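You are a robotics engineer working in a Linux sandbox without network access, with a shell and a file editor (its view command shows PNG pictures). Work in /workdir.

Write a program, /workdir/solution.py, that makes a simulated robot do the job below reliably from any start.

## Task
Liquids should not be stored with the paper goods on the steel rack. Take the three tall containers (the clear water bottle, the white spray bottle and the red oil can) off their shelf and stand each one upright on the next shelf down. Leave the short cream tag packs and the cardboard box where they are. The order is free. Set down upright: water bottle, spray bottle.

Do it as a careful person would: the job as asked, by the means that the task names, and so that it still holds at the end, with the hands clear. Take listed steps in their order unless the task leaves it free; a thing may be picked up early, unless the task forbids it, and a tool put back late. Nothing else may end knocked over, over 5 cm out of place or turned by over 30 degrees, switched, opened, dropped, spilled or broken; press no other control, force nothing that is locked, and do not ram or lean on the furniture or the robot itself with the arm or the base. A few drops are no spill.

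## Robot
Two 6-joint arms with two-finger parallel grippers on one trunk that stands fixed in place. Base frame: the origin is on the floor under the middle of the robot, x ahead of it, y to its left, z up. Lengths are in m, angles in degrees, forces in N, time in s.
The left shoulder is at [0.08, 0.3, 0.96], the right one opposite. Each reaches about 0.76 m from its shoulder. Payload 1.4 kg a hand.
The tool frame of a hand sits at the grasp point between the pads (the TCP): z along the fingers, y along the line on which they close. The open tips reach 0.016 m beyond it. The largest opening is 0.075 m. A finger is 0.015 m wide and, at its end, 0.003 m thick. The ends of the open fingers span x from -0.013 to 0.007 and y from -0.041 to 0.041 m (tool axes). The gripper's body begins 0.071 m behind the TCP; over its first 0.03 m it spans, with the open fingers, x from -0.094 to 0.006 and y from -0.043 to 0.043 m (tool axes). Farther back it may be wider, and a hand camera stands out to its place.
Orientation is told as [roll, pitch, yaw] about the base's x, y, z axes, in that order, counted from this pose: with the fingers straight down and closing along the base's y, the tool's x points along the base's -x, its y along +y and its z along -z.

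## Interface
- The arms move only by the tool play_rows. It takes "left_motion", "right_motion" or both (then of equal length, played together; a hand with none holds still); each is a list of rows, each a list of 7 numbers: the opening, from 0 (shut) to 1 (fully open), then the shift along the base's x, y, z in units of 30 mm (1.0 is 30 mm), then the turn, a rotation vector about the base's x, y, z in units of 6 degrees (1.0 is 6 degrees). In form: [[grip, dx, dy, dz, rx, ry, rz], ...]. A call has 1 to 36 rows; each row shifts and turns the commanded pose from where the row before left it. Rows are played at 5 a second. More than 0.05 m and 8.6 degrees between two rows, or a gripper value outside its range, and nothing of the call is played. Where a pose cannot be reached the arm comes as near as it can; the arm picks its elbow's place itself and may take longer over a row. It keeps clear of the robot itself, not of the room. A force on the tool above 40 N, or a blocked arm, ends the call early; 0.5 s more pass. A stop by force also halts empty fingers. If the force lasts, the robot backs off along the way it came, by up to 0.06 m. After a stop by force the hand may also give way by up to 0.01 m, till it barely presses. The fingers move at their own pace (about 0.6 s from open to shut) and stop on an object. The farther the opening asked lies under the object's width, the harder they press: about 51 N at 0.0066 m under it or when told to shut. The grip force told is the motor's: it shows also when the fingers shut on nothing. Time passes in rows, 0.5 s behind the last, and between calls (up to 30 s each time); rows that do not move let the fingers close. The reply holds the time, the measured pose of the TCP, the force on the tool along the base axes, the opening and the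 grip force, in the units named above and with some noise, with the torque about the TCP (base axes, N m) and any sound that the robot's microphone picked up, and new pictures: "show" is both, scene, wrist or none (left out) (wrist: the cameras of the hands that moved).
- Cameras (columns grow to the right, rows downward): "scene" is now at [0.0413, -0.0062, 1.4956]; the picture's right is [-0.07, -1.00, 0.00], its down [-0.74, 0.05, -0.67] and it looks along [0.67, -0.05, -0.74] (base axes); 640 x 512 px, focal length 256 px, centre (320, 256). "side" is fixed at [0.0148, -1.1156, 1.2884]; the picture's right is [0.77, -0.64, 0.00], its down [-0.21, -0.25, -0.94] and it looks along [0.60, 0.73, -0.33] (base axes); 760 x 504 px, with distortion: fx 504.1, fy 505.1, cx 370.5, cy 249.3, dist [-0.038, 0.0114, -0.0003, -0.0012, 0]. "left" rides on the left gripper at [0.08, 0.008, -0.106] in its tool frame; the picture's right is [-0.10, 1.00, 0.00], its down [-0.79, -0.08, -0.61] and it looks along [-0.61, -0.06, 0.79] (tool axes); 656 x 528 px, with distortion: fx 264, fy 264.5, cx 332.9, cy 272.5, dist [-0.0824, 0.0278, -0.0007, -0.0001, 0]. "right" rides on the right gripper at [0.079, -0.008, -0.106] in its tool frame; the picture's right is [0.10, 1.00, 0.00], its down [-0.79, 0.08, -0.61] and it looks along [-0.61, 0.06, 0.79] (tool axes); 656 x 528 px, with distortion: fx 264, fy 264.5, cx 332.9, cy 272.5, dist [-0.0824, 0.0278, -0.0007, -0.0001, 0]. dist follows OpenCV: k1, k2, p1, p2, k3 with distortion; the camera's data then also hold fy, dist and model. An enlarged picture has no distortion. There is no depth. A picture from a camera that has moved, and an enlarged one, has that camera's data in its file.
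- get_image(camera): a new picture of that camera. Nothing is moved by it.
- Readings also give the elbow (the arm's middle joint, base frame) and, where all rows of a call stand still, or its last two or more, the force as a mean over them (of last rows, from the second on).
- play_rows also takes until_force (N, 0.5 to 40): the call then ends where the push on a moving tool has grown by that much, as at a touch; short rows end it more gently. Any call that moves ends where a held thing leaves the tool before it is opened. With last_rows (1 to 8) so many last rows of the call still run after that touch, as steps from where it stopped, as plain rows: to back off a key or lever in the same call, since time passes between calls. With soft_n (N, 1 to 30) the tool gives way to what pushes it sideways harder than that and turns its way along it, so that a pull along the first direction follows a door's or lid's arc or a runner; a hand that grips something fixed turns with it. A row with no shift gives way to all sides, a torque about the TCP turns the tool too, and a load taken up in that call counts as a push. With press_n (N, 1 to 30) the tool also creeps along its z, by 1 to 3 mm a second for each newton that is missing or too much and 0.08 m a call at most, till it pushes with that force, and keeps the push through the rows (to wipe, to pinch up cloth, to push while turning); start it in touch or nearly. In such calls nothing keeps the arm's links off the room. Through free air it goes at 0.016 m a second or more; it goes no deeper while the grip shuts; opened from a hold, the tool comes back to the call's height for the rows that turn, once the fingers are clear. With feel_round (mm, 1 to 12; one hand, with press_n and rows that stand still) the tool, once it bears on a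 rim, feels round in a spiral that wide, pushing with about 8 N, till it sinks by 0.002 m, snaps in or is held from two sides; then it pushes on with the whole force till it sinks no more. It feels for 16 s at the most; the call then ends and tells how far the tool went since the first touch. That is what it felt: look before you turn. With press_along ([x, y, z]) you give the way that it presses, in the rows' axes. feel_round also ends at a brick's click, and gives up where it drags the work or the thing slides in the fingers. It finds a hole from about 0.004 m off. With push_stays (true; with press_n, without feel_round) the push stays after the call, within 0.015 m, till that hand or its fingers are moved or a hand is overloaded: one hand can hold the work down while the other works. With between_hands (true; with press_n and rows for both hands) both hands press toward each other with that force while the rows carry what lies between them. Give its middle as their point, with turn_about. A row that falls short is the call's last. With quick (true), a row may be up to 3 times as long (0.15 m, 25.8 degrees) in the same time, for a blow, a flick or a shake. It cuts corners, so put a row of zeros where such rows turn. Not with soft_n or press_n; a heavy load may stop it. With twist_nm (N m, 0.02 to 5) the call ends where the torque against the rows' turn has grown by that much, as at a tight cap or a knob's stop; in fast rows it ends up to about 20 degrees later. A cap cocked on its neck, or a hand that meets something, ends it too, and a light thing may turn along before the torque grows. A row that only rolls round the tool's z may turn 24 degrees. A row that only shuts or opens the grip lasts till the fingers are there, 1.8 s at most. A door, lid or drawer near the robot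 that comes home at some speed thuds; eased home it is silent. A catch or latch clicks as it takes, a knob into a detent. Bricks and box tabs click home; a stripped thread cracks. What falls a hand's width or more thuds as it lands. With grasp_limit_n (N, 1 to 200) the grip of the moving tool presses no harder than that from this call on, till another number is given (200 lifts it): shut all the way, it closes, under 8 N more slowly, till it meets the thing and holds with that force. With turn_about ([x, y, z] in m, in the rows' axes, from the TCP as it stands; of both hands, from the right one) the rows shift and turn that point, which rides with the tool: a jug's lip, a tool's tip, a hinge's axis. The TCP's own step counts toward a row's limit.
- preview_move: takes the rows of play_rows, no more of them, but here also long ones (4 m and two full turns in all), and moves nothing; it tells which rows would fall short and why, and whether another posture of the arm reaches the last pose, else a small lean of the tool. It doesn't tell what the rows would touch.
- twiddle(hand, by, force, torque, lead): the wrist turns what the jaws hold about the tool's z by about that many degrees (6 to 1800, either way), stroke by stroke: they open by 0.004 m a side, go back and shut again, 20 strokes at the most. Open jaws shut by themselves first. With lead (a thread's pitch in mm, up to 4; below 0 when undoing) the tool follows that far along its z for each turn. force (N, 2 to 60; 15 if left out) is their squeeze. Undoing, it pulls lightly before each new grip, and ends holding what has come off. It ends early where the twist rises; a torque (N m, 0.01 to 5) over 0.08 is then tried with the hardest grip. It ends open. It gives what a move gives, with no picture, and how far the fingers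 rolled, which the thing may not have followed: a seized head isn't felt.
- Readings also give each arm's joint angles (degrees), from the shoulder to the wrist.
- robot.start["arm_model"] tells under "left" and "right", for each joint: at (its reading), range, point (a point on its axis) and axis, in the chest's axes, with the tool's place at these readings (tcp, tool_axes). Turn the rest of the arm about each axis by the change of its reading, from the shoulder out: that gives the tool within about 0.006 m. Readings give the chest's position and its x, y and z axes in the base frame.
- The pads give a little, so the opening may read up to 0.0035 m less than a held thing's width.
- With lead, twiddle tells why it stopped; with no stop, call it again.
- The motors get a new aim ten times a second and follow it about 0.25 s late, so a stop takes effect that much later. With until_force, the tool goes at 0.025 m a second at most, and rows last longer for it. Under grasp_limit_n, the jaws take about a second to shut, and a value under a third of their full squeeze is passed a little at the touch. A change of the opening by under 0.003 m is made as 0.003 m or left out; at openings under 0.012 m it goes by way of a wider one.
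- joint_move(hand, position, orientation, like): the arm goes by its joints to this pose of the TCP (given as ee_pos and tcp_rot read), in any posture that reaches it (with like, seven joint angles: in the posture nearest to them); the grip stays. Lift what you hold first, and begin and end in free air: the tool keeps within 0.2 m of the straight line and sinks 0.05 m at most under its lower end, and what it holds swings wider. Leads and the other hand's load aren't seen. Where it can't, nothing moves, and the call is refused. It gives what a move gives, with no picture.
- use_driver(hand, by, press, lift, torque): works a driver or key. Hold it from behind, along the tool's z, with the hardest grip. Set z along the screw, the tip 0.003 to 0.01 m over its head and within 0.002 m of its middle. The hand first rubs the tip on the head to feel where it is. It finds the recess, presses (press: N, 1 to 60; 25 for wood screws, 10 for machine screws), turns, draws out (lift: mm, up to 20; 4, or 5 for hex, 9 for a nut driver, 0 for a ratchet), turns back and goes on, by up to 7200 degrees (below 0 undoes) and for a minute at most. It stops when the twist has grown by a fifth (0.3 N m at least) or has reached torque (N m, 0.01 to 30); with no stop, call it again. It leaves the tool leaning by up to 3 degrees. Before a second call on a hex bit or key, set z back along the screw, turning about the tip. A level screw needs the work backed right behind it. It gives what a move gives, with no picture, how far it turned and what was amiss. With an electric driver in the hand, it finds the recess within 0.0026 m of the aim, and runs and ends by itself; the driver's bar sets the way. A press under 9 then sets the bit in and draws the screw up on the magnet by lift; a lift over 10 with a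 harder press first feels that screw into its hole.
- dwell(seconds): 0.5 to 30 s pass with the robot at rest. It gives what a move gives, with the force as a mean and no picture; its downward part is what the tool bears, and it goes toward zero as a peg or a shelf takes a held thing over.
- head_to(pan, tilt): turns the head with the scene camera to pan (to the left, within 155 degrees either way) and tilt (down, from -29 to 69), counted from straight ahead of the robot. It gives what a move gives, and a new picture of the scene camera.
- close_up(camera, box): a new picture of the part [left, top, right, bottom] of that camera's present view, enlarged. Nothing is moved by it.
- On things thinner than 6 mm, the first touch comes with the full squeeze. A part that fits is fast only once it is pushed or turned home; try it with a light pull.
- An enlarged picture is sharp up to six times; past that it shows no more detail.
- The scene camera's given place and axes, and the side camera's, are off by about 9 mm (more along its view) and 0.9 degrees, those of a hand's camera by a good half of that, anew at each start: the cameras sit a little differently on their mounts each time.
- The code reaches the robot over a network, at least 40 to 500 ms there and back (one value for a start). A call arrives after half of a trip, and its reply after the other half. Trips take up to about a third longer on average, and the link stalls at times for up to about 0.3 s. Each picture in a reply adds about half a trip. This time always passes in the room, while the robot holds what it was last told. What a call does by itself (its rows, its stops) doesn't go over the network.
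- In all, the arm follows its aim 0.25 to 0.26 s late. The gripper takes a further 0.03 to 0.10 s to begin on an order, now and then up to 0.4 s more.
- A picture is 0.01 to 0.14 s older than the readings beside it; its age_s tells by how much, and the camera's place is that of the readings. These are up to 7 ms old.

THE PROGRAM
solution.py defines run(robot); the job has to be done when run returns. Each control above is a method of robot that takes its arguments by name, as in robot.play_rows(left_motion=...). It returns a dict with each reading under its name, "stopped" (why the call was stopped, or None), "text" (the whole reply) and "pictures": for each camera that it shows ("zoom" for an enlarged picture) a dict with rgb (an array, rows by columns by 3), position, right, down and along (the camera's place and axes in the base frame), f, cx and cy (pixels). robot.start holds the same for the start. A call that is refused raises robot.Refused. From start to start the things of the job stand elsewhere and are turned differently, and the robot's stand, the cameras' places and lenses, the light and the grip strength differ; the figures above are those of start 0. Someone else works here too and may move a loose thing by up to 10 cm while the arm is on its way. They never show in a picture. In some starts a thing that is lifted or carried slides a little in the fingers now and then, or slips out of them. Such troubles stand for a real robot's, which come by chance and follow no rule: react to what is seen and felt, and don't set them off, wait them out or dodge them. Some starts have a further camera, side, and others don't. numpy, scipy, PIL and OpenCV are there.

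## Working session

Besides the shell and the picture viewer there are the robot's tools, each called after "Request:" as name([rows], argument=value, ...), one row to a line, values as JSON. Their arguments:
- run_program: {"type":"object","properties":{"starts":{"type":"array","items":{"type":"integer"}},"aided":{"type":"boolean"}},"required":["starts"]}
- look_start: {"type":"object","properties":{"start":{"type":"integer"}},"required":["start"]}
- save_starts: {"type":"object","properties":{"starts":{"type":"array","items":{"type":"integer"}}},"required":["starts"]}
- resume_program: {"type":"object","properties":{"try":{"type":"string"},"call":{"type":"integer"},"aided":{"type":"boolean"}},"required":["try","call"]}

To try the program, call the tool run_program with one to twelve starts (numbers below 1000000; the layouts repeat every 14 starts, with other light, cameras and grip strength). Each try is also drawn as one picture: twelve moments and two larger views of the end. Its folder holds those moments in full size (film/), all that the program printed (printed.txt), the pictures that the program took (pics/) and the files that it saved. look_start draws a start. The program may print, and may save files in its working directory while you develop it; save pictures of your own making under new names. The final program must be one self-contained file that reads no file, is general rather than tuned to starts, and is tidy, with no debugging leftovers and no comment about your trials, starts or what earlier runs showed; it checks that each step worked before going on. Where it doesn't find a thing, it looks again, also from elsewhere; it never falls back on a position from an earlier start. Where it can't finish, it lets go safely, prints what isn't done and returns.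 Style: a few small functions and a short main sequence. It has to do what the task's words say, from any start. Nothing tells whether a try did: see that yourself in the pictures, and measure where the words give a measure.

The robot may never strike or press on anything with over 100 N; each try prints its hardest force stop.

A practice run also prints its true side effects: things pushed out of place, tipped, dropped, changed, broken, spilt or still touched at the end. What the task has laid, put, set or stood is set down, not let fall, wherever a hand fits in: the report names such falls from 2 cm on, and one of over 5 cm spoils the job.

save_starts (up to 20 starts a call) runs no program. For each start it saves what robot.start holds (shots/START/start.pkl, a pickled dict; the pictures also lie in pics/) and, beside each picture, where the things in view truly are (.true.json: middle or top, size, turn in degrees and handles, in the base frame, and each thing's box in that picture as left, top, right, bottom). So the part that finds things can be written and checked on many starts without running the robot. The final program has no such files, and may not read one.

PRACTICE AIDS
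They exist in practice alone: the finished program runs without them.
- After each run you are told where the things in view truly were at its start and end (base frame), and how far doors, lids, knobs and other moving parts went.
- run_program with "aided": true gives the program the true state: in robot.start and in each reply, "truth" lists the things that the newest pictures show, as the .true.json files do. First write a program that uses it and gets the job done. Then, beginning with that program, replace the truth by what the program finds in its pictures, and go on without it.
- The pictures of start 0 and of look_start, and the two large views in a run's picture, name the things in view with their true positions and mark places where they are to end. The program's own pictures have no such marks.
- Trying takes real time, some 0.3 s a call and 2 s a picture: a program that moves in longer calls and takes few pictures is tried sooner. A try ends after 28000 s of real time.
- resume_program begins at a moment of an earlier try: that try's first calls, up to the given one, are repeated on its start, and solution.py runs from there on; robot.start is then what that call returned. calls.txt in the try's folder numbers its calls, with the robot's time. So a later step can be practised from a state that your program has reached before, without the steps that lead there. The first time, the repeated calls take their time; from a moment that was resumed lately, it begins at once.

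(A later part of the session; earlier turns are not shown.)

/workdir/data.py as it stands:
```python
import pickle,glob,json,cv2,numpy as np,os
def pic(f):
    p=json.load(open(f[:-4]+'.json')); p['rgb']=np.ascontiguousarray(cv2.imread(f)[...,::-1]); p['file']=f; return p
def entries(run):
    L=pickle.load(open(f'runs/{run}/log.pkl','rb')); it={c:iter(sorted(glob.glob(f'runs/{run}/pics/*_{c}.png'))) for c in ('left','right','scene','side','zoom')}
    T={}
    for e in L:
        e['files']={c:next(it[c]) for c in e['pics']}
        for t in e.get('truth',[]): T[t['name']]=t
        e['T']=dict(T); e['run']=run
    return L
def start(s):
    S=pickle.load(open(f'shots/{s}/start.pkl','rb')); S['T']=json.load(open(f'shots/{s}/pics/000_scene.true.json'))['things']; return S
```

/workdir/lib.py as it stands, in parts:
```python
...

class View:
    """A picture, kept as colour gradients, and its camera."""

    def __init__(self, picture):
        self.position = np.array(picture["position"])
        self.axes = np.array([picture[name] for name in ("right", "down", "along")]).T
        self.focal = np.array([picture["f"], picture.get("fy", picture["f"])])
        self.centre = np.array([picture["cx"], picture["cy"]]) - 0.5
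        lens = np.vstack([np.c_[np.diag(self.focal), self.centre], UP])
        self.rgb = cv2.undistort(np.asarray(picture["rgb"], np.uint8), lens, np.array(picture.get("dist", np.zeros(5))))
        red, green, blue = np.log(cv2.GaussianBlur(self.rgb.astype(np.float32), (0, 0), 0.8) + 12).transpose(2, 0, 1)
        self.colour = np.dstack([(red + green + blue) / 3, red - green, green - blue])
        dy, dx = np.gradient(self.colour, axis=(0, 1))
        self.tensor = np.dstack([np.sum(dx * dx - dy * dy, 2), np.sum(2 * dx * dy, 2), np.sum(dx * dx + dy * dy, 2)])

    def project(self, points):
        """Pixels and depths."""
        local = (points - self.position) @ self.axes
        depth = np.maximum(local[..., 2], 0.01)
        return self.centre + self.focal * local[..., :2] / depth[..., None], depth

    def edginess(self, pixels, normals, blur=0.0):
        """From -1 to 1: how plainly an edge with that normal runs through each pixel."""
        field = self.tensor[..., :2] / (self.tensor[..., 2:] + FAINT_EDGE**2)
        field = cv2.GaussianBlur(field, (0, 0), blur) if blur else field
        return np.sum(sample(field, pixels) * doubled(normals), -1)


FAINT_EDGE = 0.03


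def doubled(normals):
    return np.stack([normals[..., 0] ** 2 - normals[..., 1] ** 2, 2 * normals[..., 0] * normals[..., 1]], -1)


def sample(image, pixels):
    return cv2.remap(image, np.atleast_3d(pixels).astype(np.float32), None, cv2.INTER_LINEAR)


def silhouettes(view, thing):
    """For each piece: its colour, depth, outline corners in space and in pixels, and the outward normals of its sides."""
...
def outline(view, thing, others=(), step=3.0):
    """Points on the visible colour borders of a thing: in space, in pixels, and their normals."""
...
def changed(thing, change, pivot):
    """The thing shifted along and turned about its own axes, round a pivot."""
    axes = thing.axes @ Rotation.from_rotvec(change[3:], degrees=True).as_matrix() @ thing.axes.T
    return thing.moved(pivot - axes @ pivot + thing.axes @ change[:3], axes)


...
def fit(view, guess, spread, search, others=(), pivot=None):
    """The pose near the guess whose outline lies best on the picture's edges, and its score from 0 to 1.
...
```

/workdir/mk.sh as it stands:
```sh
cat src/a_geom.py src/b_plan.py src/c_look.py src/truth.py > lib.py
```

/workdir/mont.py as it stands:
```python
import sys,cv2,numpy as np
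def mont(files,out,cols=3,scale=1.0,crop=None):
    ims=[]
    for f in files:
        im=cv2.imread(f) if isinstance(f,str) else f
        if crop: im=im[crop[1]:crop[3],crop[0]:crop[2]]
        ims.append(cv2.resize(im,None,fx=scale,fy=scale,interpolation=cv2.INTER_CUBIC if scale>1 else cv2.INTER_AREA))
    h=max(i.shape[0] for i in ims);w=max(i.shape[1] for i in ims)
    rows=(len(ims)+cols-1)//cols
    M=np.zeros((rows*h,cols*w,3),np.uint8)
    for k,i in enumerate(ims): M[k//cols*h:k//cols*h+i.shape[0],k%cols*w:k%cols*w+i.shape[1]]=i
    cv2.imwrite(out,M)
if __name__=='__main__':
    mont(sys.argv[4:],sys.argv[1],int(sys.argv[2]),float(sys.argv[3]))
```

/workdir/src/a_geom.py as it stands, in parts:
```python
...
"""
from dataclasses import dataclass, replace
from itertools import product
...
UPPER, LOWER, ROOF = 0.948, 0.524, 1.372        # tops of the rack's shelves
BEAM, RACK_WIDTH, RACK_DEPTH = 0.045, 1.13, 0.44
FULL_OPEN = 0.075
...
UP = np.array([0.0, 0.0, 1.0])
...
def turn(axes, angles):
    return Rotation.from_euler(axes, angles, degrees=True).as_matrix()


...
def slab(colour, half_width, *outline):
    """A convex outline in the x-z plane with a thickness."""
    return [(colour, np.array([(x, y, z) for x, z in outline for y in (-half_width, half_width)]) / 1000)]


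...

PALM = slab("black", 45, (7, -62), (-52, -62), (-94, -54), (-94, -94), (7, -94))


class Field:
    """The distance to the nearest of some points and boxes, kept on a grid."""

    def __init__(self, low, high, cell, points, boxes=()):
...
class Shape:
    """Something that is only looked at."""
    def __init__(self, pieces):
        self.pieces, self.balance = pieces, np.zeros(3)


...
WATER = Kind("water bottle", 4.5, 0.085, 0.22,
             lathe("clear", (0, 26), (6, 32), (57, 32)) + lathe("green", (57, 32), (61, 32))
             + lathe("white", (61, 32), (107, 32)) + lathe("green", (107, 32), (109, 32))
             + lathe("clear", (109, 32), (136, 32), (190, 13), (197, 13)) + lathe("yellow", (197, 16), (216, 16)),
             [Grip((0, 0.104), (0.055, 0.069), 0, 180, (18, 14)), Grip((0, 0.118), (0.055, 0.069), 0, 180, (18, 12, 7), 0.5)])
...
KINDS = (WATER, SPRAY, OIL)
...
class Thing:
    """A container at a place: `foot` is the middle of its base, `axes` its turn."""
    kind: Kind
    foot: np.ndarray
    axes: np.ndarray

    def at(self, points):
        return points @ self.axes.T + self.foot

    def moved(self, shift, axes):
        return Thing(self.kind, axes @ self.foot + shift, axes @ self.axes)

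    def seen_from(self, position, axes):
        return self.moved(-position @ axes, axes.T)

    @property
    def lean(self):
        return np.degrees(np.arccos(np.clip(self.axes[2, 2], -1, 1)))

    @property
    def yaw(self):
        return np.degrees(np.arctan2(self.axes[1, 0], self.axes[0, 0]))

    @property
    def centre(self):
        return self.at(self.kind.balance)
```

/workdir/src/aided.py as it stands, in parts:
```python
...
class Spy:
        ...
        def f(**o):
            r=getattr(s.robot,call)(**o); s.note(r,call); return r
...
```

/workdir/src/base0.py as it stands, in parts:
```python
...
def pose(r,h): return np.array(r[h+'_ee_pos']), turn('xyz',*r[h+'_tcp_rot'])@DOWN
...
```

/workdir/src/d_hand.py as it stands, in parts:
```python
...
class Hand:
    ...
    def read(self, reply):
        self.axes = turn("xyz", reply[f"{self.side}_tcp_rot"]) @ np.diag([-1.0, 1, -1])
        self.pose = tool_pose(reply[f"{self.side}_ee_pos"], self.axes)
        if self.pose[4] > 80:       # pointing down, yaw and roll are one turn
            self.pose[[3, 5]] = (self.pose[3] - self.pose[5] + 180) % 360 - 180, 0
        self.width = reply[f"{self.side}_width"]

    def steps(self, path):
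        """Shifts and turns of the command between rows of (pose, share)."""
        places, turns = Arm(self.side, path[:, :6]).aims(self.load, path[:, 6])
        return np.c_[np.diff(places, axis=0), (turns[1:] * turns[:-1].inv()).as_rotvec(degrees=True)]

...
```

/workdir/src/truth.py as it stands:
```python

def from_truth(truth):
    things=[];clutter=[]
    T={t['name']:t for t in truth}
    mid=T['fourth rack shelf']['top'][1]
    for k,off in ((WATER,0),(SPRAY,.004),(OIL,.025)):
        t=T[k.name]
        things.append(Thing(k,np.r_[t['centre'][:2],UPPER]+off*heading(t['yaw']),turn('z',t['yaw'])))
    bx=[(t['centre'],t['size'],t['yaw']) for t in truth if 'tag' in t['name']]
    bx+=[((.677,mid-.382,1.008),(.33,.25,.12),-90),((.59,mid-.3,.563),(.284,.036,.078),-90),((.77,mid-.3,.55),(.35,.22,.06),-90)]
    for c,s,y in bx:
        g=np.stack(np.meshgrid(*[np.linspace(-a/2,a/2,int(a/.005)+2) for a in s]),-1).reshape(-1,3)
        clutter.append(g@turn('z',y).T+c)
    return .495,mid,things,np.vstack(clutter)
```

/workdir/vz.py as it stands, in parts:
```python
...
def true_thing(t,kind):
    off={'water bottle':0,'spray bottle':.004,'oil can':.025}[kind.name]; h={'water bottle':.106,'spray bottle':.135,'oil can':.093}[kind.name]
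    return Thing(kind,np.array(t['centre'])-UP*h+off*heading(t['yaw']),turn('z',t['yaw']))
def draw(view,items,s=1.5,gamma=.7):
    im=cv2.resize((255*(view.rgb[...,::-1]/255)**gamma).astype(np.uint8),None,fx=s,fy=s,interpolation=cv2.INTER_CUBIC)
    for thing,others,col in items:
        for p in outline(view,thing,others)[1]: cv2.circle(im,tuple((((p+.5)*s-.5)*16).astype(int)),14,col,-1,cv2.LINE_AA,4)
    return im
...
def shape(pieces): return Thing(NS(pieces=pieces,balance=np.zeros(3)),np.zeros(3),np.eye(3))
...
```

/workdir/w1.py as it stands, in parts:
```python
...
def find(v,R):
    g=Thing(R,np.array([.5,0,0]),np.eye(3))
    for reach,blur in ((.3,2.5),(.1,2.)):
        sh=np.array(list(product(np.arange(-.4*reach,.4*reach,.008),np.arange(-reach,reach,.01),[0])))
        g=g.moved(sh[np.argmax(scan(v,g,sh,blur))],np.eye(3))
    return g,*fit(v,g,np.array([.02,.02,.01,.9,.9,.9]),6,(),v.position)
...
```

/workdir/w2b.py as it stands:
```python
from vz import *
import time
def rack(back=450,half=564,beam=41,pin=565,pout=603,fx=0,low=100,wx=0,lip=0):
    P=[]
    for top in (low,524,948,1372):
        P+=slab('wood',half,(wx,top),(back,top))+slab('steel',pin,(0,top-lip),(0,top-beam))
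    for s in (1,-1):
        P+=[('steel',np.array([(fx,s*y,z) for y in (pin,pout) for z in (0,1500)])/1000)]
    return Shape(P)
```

```bash
cd /workdir && cat > w4.py <<'E'
from vz import *
from w2b import rack
from w1 import find
R=rack(); ims=[]
for r in ('017_start0','018_start1','018_start3','018_start4','018_start5'):
    e=entries(r)[3]; v=View(pic(e['files']['scene'])); g,f,sc=find(v,R)
    cam=(v.position-f.foot)@f.axes; org=v.position-cam; v.axes=f.axes.T@v.axes; v.position=np.r_[v.position[:2],cam[2]]
    print(r,org,sc)
    for lev in (UPPER,LOWER):
        X,Y=np.meshgrid(org[0]+np.arange(.45,0,-.003),org[1]+np.arange(.56,-.56,-.003),indexing='ij')
        px=v.project(np.dstack([X,Y,0*X+lev]))[0]
        im=sample(v.rgb,px)[...,::-1]; ed=np.sqrt(sample(v.tensor[...,2].copy(),px))
        ims+=[im,cv2.applyColorMap(np.clip(ed/.15*255,0,255).astype(np.uint8),cv2.COLORMAP_TURBO)]
mont(ims,'v/a.png',4,1.15)
E
python w4.py
```

```text
017_start0 [ 0.499 -0.151 -0.006] 0.7070996605042665
018_start1 [ 0.498 -0.151  0.001] 0.7376037631175568
018_start3 [ 0.475 -0.088 -0.004] 0.6474926573492811
018_start4 [ 0.49  -0.157 -0.003] 0.7156220257035872
018_start5 [ 0.498 -0.154 -0.004] 0.6875518831565379
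```

View /workdir/v/a.png

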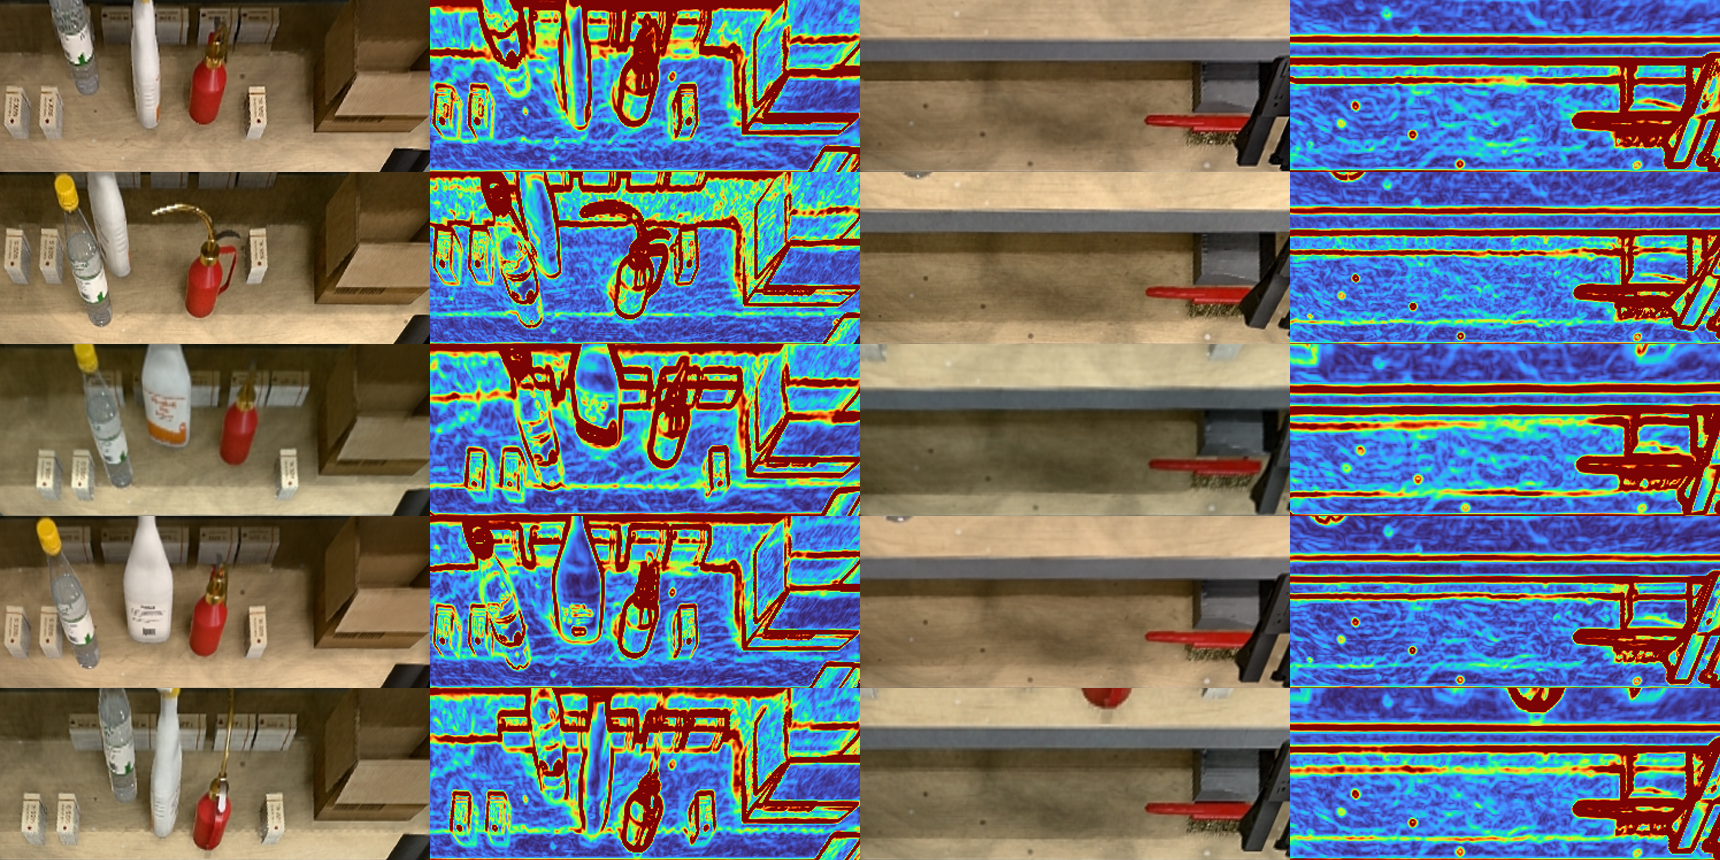

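```bash
cd /workdir && python - <<'E'
import re
s=open('src/a_geom.py').read()
s=s.replace("BEAM, RACK_WIDTH, RACK_DEPTH = 0.045, 1.13, 0.44","BEAM, RACK_WIDTH, RACK_DEPTH = 0.042, 1.13, 0.45")
s=s.replace('''PALM = slab("black", 45, (7, -62), (-52, -62), (-94, -54), (-94, -94), (7, -94))
''','''PALM = slab("black", 45, (7, -62), (-52, -62), (-94, -54), (-94, -94), (7, -94))
PALM_IN_VIEW = slab("black", 90, (7, -62), (7, -140), (-20, -140), (-20, -73))
RACK = [piece for top in (100, 1000 * LOWER, 1000 * UPPER, 1000 * ROOF)
        for piece in slab("wood", 564, (0, top), (450, top)) + slab("steel", 565, (0, top), (0, top - 41))]
RACK += [("steel", np.array([(0, side * y, z) for y in (0.565, 0.603) for z in (0, 1.5)])) for side in (1, -1)]
''')
s=s.replace('''    def seen_from(self, position, axes):''','''    def turned(self, yaw):
        """The thing standing upright on its spot with that yaw."""
        return Thing(self.kind, self.foot, turn("z", yaw))

    def seen_from(self, position, axes):''')
s=s.replace('''    kind: Kind
    foot: np.ndarray
    axes: np.ndarray
''','''    kind: Shape
    foot: np.ndarray
    axes: np.ndarray = field(default_factory=lambda: np.eye(3))
''').replace("from dataclasses import dataclass, replace","from dataclasses import dataclass, field, replace")
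open('src/a_geom.py','w').write(s)
s=open('src/c_look.py').read()
s=s.replace('''    def __init__(self, picture):
        self.position = np.array(picture["position"])
        self.axes = np.array([picture[name] for name in ("right", "down", "along")]).T
''','''    def __init__(self, picture, mount=AS_TOLD):
        axes = np.array([picture[name] for name in ("right", "down", "along")]).T
        self.position, self.axes = picture["position"] + axes @ mount[0], axes @ mount[1]
''').replace('''class View:
    """A picture, kept as colour gradients, and its camera."""
''','''AS_TOLD = np.zeros(3), np.eye(3)
FAINT_EDGE = 0.03


class View:
    """A picture, kept as log colours and their gradients, and its camera; `mount` corrects it in its own axes."""
''').replace('''

FAINT_EDGE = 0.03


def doubled''','''

def doubled''').replace('''    def edginess(self''','''    def mount(self, seen, known):
        """The correction that makes a thing which was seen at one pose appear at its known pose."""
        position, axes = known.at((self.position - seen.foot) @ seen.axes), known.axes @ seen.axes.T @ self.axes
        return (position - self.position) @ self.axes, self.axes.T @ axes

    def edginess(self''').replace("field = self.tensor","edges = self.tensor").replace("field = cv2.GaussianBlur(field, (0, 0), blur) if blur else field","edges = cv2.GaussianBlur(edges, (0, 0), blur) if blur else edges").replace("sample(field,","sample(edges,")
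open('src/c_look.py','w').write(s)
E
cat > src/c_find.py <<'E'


# ---------------------------------------------------------------- finding things

def best(fits):
    return max(fits, key=lambda found: found[1])


def peaks(places, scores, apart, count):
    """The best-scoring places that lie some way apart."""
    scores = scores.copy()
    for _ in range(count):
        place = places[np.argmax(scores)]
        scores[np.linalg.norm(places - place, axis=1) < apart] = -np.inf
        yield place


def find_rack(view):
    """The rack, whose foot lies under the middle of its front, as the camera sees it; and the fit's score."""
    rack = Thing(Shape(RACK), np.array([0.5, 0, 0]))
    for reach, count in ((0.35, 1), (0.1, 6)):
        points, _, normals = outline(view, rack, step=6)
        shifts = np.array(list(product(np.arange(-0.4 * reach, 0.4 * reach, 0.008), np.arange(-reach, reach, 0.01), [0])))
        scores = view.edginess(view.project(points + shifts[:, None])[0], normals, 2.5).mean(1)
        guesses = [rack.moved(shift, np.eye(3)) for shift in peaks(shifts, scores, 0.02, count)]
        rack = guesses[0]
    return best(fit(view, guess, (0.02, 0.02, 0.01, 0.9, 0.9, 0.9), 8, pivot=view.position) for guess in guesses)


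def ramp(values, zero, one):
    return np.clip((values - zero) / (one - zero), 0, 1)


def colour_match(view, kind, feet):
    """From 0 to 1: how well the colours along the container's axis show where it would stand on each foot."""
    light, reddish, yellowish = view.colour.transpose(2, 0, 1)
    tints = {"yellow": ramp(yellowish, 0.6, 1.0) * ramp(reddish, 0.6, 0.4), "red": ramp(reddish, 0.6, 1.0),
             "white": ramp(yellowish, 0.3, 0.15) * ramp(light, 4.3, 4.9)}
    matches = []
    for tint, image in tints.items():
        marks = [corners.mean(0) for colour, corners in kind.pieces if colour == tint and abs(corners[:, 0].mean()) < 0.001]
        if marks:
            image = cv2.GaussianBlur(image, (0, 0), view.focal[0] / 200)
            matches.append(sample(image, view.project(feet[:, None] + marks)[0]).mean(1))
    return np.mean(matches, axis=0)


def settle(view, guess, others, step):
    """The upright pose near the guess that fits best, whatever its yaw, which is tried in steps."""
    def fitted(thing):
        return fit(view, thing, (0.03, 0.03, 1e-4, 0.01, 0.01, step), view.focal[0] / 40, others)

    def likeness(thing):
        _, pixels, normals = outline(view, thing, others)
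        return view.edginess(pixels[None], normals, 1.5).sum() / (len(pixels) + 1) if len(pixels) else 0

    if guess.kind is WATER:
        return fitted(guess)
    found = best(fitted(guess.turned(yaw)) for yaw in range(0, 360, 8 * step))
    turns = sorted((found[0].turned(yaw) for yaw in range(0, 360, step)), key=likeness)
    return best([found, *map(fitted, turns[-3:])])


def search(view, kind, rack, level, others):
    """The likeliest upright pose of a container on a shelf, and its score from shape and colour."""
    feet = rack.at(np.array(list(product(np.arange(0.01, 0.42, 0.006), np.arange(-0.54, 0.54, 0.006), [level]))))
    fits = [settle(view, Thing(kind, foot), others, 15) for foot in peaks(feet, colour_match(view, kind, feet), 0.05, 3)]
    return best((thing, score * (0.6 + 0.4 * colour_match(view, kind, thing.foot[None])[0])) for thing, score in fits)


def clutter(view, rack, level, things):
    """Points that fill whatever else lies on a shelf. Shadows run along the shelf, so only edges across it count."""
    cell = 0.005
    floor = rack.at(np.stack(np.meshgrid(np.arange(0.015, 0.4, cell), np.arange(-0.54, 0.54, cell), [level], indexing="ij"), -1)[:, :, 0])
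    pixels = view.project(floor)[0]
    hidden = np.zeros(view.rgb.shape[:2], np.uint8)
    for thing in (rack, *things):
        for _, _, corners, ring, _ in silhouettes(view, thing):
            if corners[:, 2].max() > level + 0.003:
                cv2.fillConvexPoly(hidden, ring.round().astype(np.int32), 1)
    seen = sample(cv2.dilate(hidden, np.ones((7, 7))), pixels) == 0
    colour = sample(view.colour, pixels)
    odd = np.linalg.norm(np.gradient(colour, axis=1), axis=2) > 0.09
    odd |= np.linalg.norm(colour[..., 1:] - np.median(colour[seen][:, 1:], axis=0), axis=2) > 0.5
    blobs, count = ndimage.label(ndimage.binary_closing(odd & seen, np.ones((3, 5))), np.ones((3, 3)))
    points = [np.zeros((0, 3))]
    for blob in (blobs == label for label in range(1, count + 1)):
        if blob.sum() > 30:
            tall = np.ptp(floor[blob][:, 0]) > 0.17     # longer than a tag pack; the box's flaps overhang its base
            base = floor[ndimage.binary_dilation(blob, iterations=8) if tall else blob]
            points += [base + height * UP for height in np.arange(0.125 if tall else 0.036, 0, -0.007)]
    return np.vstack(points)
E
echo 'cat src/a_geom.py src/b_plan.py src/c_look.py src/c_find.py src/truth.py > lib.py' > mk.sh; sh mk.sh
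cat > w5.py <<'E'
from vz import *
import time,sys
def head_view(p):
    v=View(p); r,sc=find_rack(v); cam=(v.position-r.foot)@r.axes
    rack=Thing(r.kind,np.r_[(v.position-cam)[:2],0]); m=v.mount(r,rack)
    return View(p,m),rack,sc,m
if __name__=='__main__':
  ims=[]
  for s in map(int,sys.argv[1:]):
    S=start(s); T={t['name']:t for t in S['T']}; t0=time.time(); v,rack,sc,m=head_view(S['pictures']['scene'])
    line='%2d rack %.2f %s'%(s,sc,((rack.foot[:2]-[.49,T['fourth rack shelf']['top'][1]])*1e3).round(0)); F=[]
    for k in KINDS:
        f,sc=search(v,k,rack,UPPER,()); F.append(f)
        if k.name in T:
            t=true_thing(T[k.name],k); line+=' | %s %.2f %s %4.0f'%(k.name[0],sc,((f.foot-t.foot)[:2]*1e3).round(0),0 if k is WATER else (f.yaw-t.yaw+180)%360-180)
    print(line,'%.1fs'%(time.time()-t0))
    im=draw(v,[(f,(),(0,255,0)) for f in F],1.5,1)
    for lev in (UPPER,LOWER):
        c=clutter(v,rack,lev,F)
        for p,z in zip(v.project(c)[0],c[:,2]-lev):
            if abs(z-.125)<.001: cv2.circle(im,tuple((p*1.5).astype(int)),0,(0,0,255))
            if abs(z-.036)<.0005: cv2.circle(im,tuple((p*1.5).astype(int)),0,(255,0,0))
    ims.append(im[170:620])
  mont(ims[:6],'v/a.png',2,1)
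E
(python w5.py $(seq 17 33) > o2.txt; ) & python w5.py $(seq 0 16); wait; cat o2.txt; python w5.py 0 1 6 7 13 10 >/dev/null
```

```text
 0 rack 0.63 [ 8. -3.] | w 0.71 [11.  0.]    0 | s 0.67 [ 7. -1.]    1 | o 0.58 [11. -2.]   -0 3.4s
 1 rack 0.63 [ 5. -2.] | w 0.62 [ 6. -1.]    0 | s 0.63 [ 3. -1.]   -0 | o 0.70 [ 6. -4.]    1 3.7s
 2 rack 0.66 [ 1. -1.] | w 0.61 [3. 3.]    0 | s 0.59 [6. 3.]    4 | o 0.64 [-1.  1.]    0 3.5s
 3 rack 0.69 [-7. -9.] | w 0.62 [-5. -7.]    0 | s 0.56 [-2. -7.]    0 | o 0.53 [-3. -9.]   -1 3.2s
 4 rack 0.65 [ 2. -6.] | w 0.68 [ 3. -4.]    0 | s 0.73 [ 1. -7.]    0 | o 0.57 [ 5. -7.]   -1 3.3s
 5 rack 0.63 [ 8. -5.] | w 0.65 [ 9. -4.]    0 | s 0.62 [10. -5.]    0 | o 0.57 [ 5. -5.]   -0 3.2s
 6 rack 0.66 [-3. -8.] | w 0.34 [ 2. -4.]    0 | s 0.66 [-3. -8.]   -1 | o 0.57 [ 1. -8.]    0 3.6s
 7 rack 0.66 [-6. -4.] | w 0.63 [-6. -1.]    0 | s 0.45 [-2. -3.]   -0 | o 0.60 [-1. -2.]   -0 3.2s
 8 rack 0.67 [-6. -8.] | w 0.65 [-6. -5.]    0 | s 0.62 [-5. -5.]    2 | o 0.67 [-2. -7.]   -1 3.6s
 9 rack 0.65 [-12.   1.] | w 0.67 [-12.   4.]    0 | s 0.66 [-14.   2.]    1 | o 0.64 [-14.   2.]   -1 3.3s
10 rack 0.71 [-3. -4.] | w 0.63 [1. 0.]    0 | s 0.58 [-4. -2.]   -2 | o 0.50 [-5. -2.]   -0 3.4s
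11 rack 0.41 [28.  8.] | w 0.39 [-18.  -2.]    0 | s 0.47 [-16.   9.]    2 | o 0.39 [-16.  19.]   -5 3.5s
12 rack 0.61 [-4. -4.] | w 0.56 [-2. -1.]    0 | s 0.63 [-5. -2.]   -0 | o 0.59 [-5. -5.]   -1 3.4s
13 rack 0.65 [ -3. -12.] | w 0.35 [ 0. -9.]    0 | s 0.65 [ -3. -13.]    3 | o 0.58 [ -4. -13.]   -3 3.4s
14 rack 0.62 [-5.  4.] | w 0.64 [-1.  8.]    0 | s 0.57 [-5.  5.]    2 | o 0.53 [-2.  6.]    0 3.3s
15 rack 0.63 [6. 6.] | w 0.65 [7. 8.]    0 | s 0.63 [4. 7.]    1 | o 0.69 [7. 3.]    1 3.5s
16 rack 0.65 [-1.  9.] | w 0.65 [ 1. 12.]    0 | s 0.63 [ 1. 12.]    1 | o 0.60 [-3.  9.]    1 3.1s
17 rack 0.63 [5. 4.] | w 0.67 [7. 7.]    0 | s 0.56 [12.  7.]    5 | o 0.60 [8. 4.]    0 3.3s
18 rack 0.63 [13. -7.] | w 0.61 [14. -3.]    0 | s 0.71 [12. -7.]   -1 | o 0.57 [17. -6.]   -1 3.5s
19 rack 0.65 [ 9. -3.] | w 0.63 [10. -2.]    0 | s 0.57 [12. -3.]    0 | o 0.57 [ 5. -2.]  167 3.3s
20 rack 0.65 [24.  5.] | w 0.36 [27.  8.]    0 | s 0.67 [24.  5.]   -1 | o 0.58 [28.  4.]    0 3.4s
21 rack 0.68 [ 6. -0.] | w 0.64 [6. 3.]    0 | s 0.48 [8. 0.]    1 | o 0.59 [10.  0.]   -1 3.4s
22 rack 0.64 [ 1. -3.] | w 0.65 [ 2. -1.]    0 | s 0.63 [1. 0.]    0 | o 0.68 [ 5. -2.]   -1 3.4s
23 rack 0.66 [ 2. -1.] | w 0.70 [2. 2.]    0 | s 0.64 [1. 1.]    0 | o 0.62 [ 1. -0.]    0 3.4s
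24 rack 0.65 [-2.  4.] | w 0.64 [-0.  8.]    0 | s 0.66 [-3.  6.]   -2 | o 0.54 [-4.  6.] -170 3.4s
25 rack 0.63 [ 4. -0.] | w 0.65 [9. 2.]    0 | s 0.66 [3. 0.]   -2 | o 0.56 [8. 0.]   -1 3.3s
26 rack 0.67 [10. -2.] | w 0.57 [11.  0.]    0 | s 0.64 [ 9. -1.]    0 | o 0.60 [ 8. -4.]   -1 3.6s
27 rack 0.39 [15. -2.] | w 0.38 [-11. -28.]    0 | s 0.63 [-11. -29.]    2 | o 0.61 [-20. -35.]   -2 3.4s
28 rack 0.63 [ 8. -3.] | w 0.75 [12. -1.]    0 | s 0.68 [ 6. -3.]    0 | o 0.61 [12. -3.]   -0 3.6s
29 rack 0.65 [ 6. -4.] | w 0.62 [ 7. -1.]    0 | s 0.58 [ 5. -3.]    0 | o 0.67 [ 7. -5.]    1 3.5s
30 rack 0.69 [ 3. -7.] | w 0.61 [ 4. -4.]    0 | s 0.60 [ 7. -3.]    3 | o 0.64 [ 1. -5.]    1 3.3s
31 rack 0.63 [17.  6.] | w 0.65 [19.  8.]    0 | s 0.55 [26.  8.]   10 | o 0.56 [20.  5.]    1 3.2s
32 rack 0.66 [10. -4.] | w 0.61 [10. -1.]    0 | s 0.75 [ 9. -4.]    1 | o 0.56 [14. -4.]   -1 3.6s
33 rack 0.66 [ -8. -10.] | w 0.62 [-7. -7.]    0 | s 0.61 [-7. -9.]   -0 | o 0.63 [-10. -10.]    0 3.3s
```

View /workdir/v/a.png

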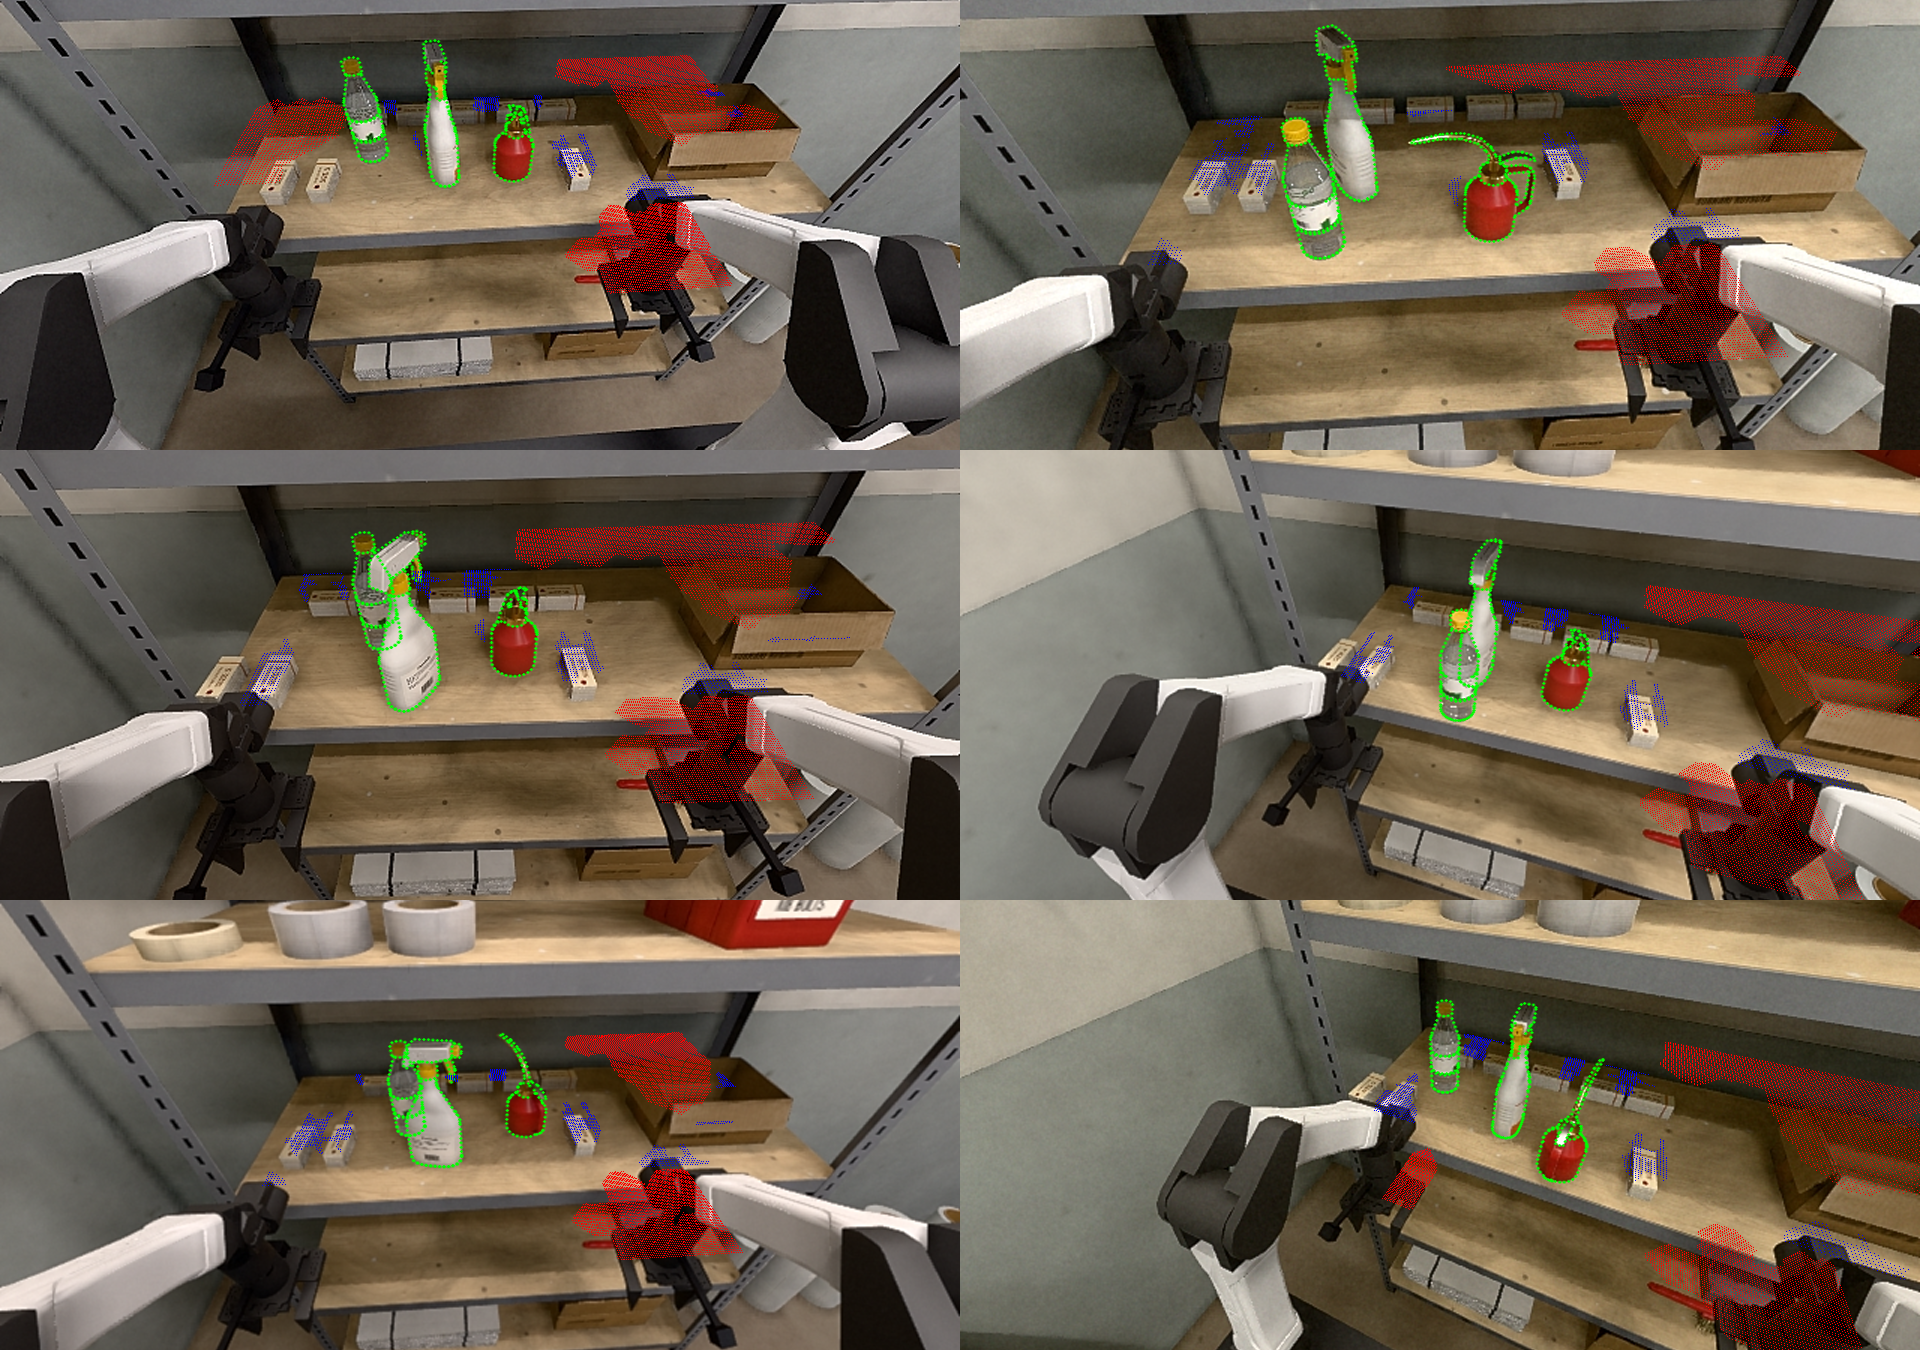

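```bash
cd /workdir && python - <<'E'
s=open('src/c_find.py').read()
a=s.index('def find_rack'); b=s.index('def ramp')
s=s[:a]+'''def find_rack(view):
    """The rack, whose foot lies under the middle of its front, as the camera sees it; and the fit's score."""
    def likeliest(rack, changes, count):
        points, _, normals = outline(view, rack, step=8)
        turns = Rotation.from_rotvec(changes[:, 3:], degrees=True).as_matrix().transpose(0, 2, 1)
        pixels = view.project((points - view.position) @ turns + view.position + changes[:, None, :3])[0]
        order = np.argsort(-view.edginess(pixels, normals, 2.5).mean(1))
        return [changed(rack, change, view.position) for change in changes[order[:count]]]

    spread, chance = (0.02, 0.02, 0.01, 0.9, 0.9, 0.9), np.random.default_rng(0)
    stands = np.array(list(product(np.arange(-0.12, 0.12, 0.008), np.arange(-0.36, 0.36, 0.01), *[[0]] * 4)))
    rack, = likeliest(Thing(Shape(RACK), np.array([0.5, 0, 0])), stands, 1)
    guesses = likeliest(rack, chance.normal(size=(6000, 6)) * spread * (1.5, 1.5, 1, 1, 1, 1), 8)
    return best(fit(view, guess, spread, 4, pivot=view.position) for guess in guesses)


'''+s[b:]
a=s.index('    colour = sample(view.colour, pixels)')
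s=s[:a]+'''    colour = ndimage.gaussian_filter1d(sample(view.colour, pixels), 1.2, axis=0)
    unlike_wood = colour - np.median(colour, axis=1, keepdims=True)
    odd = (np.linalg.norm(np.gradient(colour, axis=1), axis=2) > 0.08) | (np.linalg.norm(unlike_wood[..., 1:], axis=2) > 0.5)
    blobs, count = ndimage.label(ndimage.binary_closing(odd & seen, np.ones((3, 5))), np.ones((3, 3)))
    points = [np.zeros((0, 3))]
    for blob in (blobs == label for label in range(1, count + 1)):
        if blob.sum() > 30:         # the tag packs are short and pale; the box has flaps that overhang its base
            tall = np.ptp(floor[blob][:, 0]) > 0.15 and np.mean(unlike_wood[blob][:, 0]) < -0.1
            base = floor[ndimage.binary_dilation(blob, iterations=8) if tall else blob]
            points += [base + height * UP for height in np.arange(0.125 if tall else 0.036, 0, -0.007)]
    return np.vstack(points)
'''
s=s.replace("np.arange(0.015, 0.4, cell)","np.arange(0.015, 0.36, cell)")
open('src/c_find.py','w').write(s)
E
sh mk.sh
cat > w6.py <<'E'
from w5 import *
ims=[]; P=[]
for r in ('017_start0','018_start1','018_start3','018_start4','018_start5'):
    L=entries(r); P+=[(pic(e['files']['scene']),e['T']) for e in L if e['call']=='head_to'][:3:2]
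for s in range(34):
    S=start(s); P.append((S['pictures']['scene'],{t['name']:t for t in S['T']}))
for p,T in P:
    v,rack,sc,m=head_view(p); print('%.2f'%sc,((rack.foot[:2]-[.49,T['fourth rack shelf']['top'][1]])*1e3).round(0),end='; ')
    F=[true_thing(T[k.name],k) for k in KINDS if k.name in T]; F=[replace(f,foot=f.foot+np.r_[rack.foot[:2]-[.49,T['fourth rack shelf']['top'][1]],0]) for f in F]
    row=[]
    for lev in (UPPER,LOWER):
        X,Y=np.meshgrid(rack.foot[0]+np.arange(.4,0,-.004),rack.foot[1]+np.arange(.56,-.56,-.004),indexing='ij')
        im=sample(v.rgb,v.project(np.dstack([X,Y,0*X+lev]))[0])[...,::-1].copy(); c=clutter(v,rack,lev,F)
        for h,col in ((.036,(255,0,0)),(.125,(0,0,255))):
            q=c[np.abs(c[:,2]-lev-h)<.0004]; M=np.zeros(X.shape,np.uint8)
            i=np.clip(((X[0,0]-q[:,0])/.004).round().astype(int),0,X.shape[0]-1); j=np.clip(((Y[0,0]-q[:,1])/.004).round().astype(int),0,X.shape[1]-1); M[i,j]=1
            cv2.drawContours(im,cv2.findContours(cv2.morphologyEx(M,cv2.MORPH_CLOSE,np.ones((2,2))),cv2.RETR_LIST,1)[0],-1,col)
        row.append(im)
    ims.append(np.hstack(row))
mont(ims[:42],'v/a.png',3,1.05)
E
python w6.py
```

```text
0.71 [ 9. -1.]; 0.70 [ 9. -1.]; 0.74 [ 8. -1.]; 0.73 [ 8. -1.]; 0.70 [-9. -6.]; 0.70 [-11.  -1.]; 0.72 [-0. -7.]; 0.72 [-0. -7.]; 0.69 [ 8. -4.]; 0.69 [ 8. -4.]; 0.63 [ 8. -3.]; 0.63 [ 5. -2.]; 0.66 [ 1. -1.]; 0.69 [-7. -9.]; 0.65 [ 2. -6.]; 0.63 [ 8. -5.]; 0.66 [-3. -8.]; 0.67 [-7. -4.]; 0.67 [-6. -8.]; 0.65 [-12.   1.]; 0.71 [-3. -4.]; 0.67 [15. -3.]; 0.60 [-5.  3.]; 0.65 [ -3. -12.]; 0.62 [-5.  4.]; 0.63 [6. 6.]; 0.65 [-1.  9.]; 0.63 [5. 4.]; 0.63 [13. -7.]; 0.65 [ 9. -3.]; 0.65 [24.  4.]; 0.68 [ 6. -0.]; 0.64 [ 1. -3.]; 0.66 [ 2. -1.]; 0.65 [-2.  4.]; 0.63 [ 4. -1.]; 0.67 [10. -2.]; 0.61 [-17.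  -9.]; 0.63 [ 7. -3.]; 0.65 [ 6. -4.]; 0.69 [ 2. -7.]; 0.63 [17.  6.]; 0.66 [10. -4.]; 0.66 [ -8. -10.]; 
```

View /workdir/v/a.png

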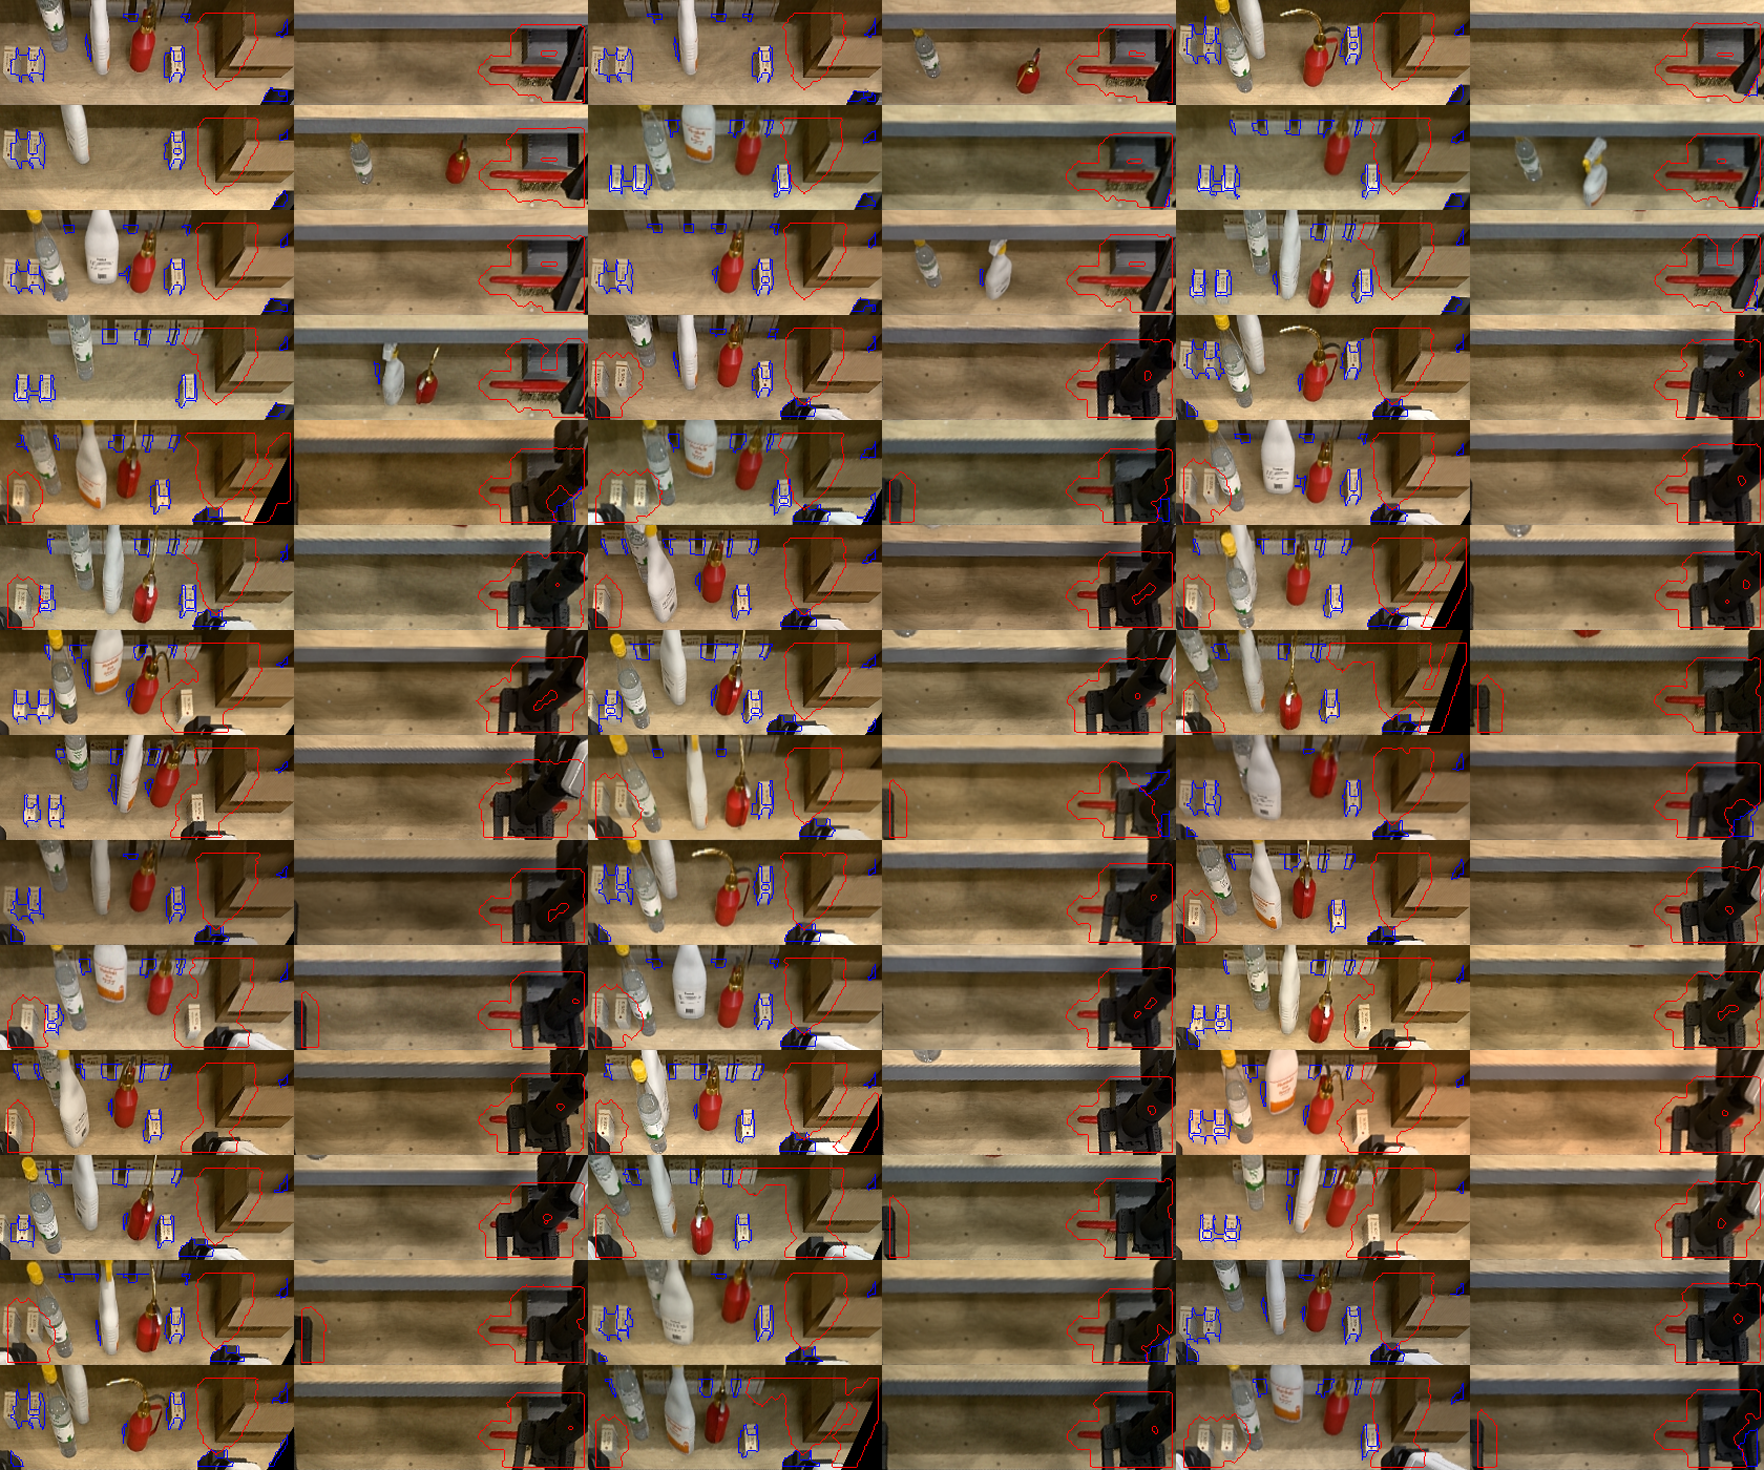

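```bash
cd /workdir && cat > w7.py <<'E'
from w5 import *
ims=[]; P=[]
for r in ('017_start0','018_start1','018_start3','018_start4','018_start5'):
    L=entries(r); P+=[(pic(e['files']['scene']),e['T']) for e in L if e['call']=='head_to'][:1]
for s in (2,8,10,13,14,17,22,27,31):
    S=start(s); P.append((S['pictures']['scene'],{t['name']:t for t in S['T']}))
for p,T in P:
    v,rack,sc,m=head_view(p)
    X,Y=np.meshgrid(rack.foot[0]+np.arange(.36,0,-.003),rack.foot[1]+np.arange(.54,-.54,-.003),indexing='ij')
    px=v.project(np.dstack([X,Y,0*X+UPPER+.036]))[0]
    im=sample(v.rgb,px)[...,::-1].copy(); c=sample(v.colour,px); u=c-ndimage.median_filter(c,(1,131,1))
    f=lambda a,s:cv2.applyColorMap(np.clip(128+a/s*128,0,255).astype(np.uint8),cv2.COLORMAP_TURBO)
    ims+=[im,f(u[...,0],.5),f(-u[...,1]-u[...,2],.4),f(u[...,0]-u[...,1]-u[...,2],.8)]
mont(ims,'v/a.png',4,1)
E
python w7.py
```

```text
(no output)
```

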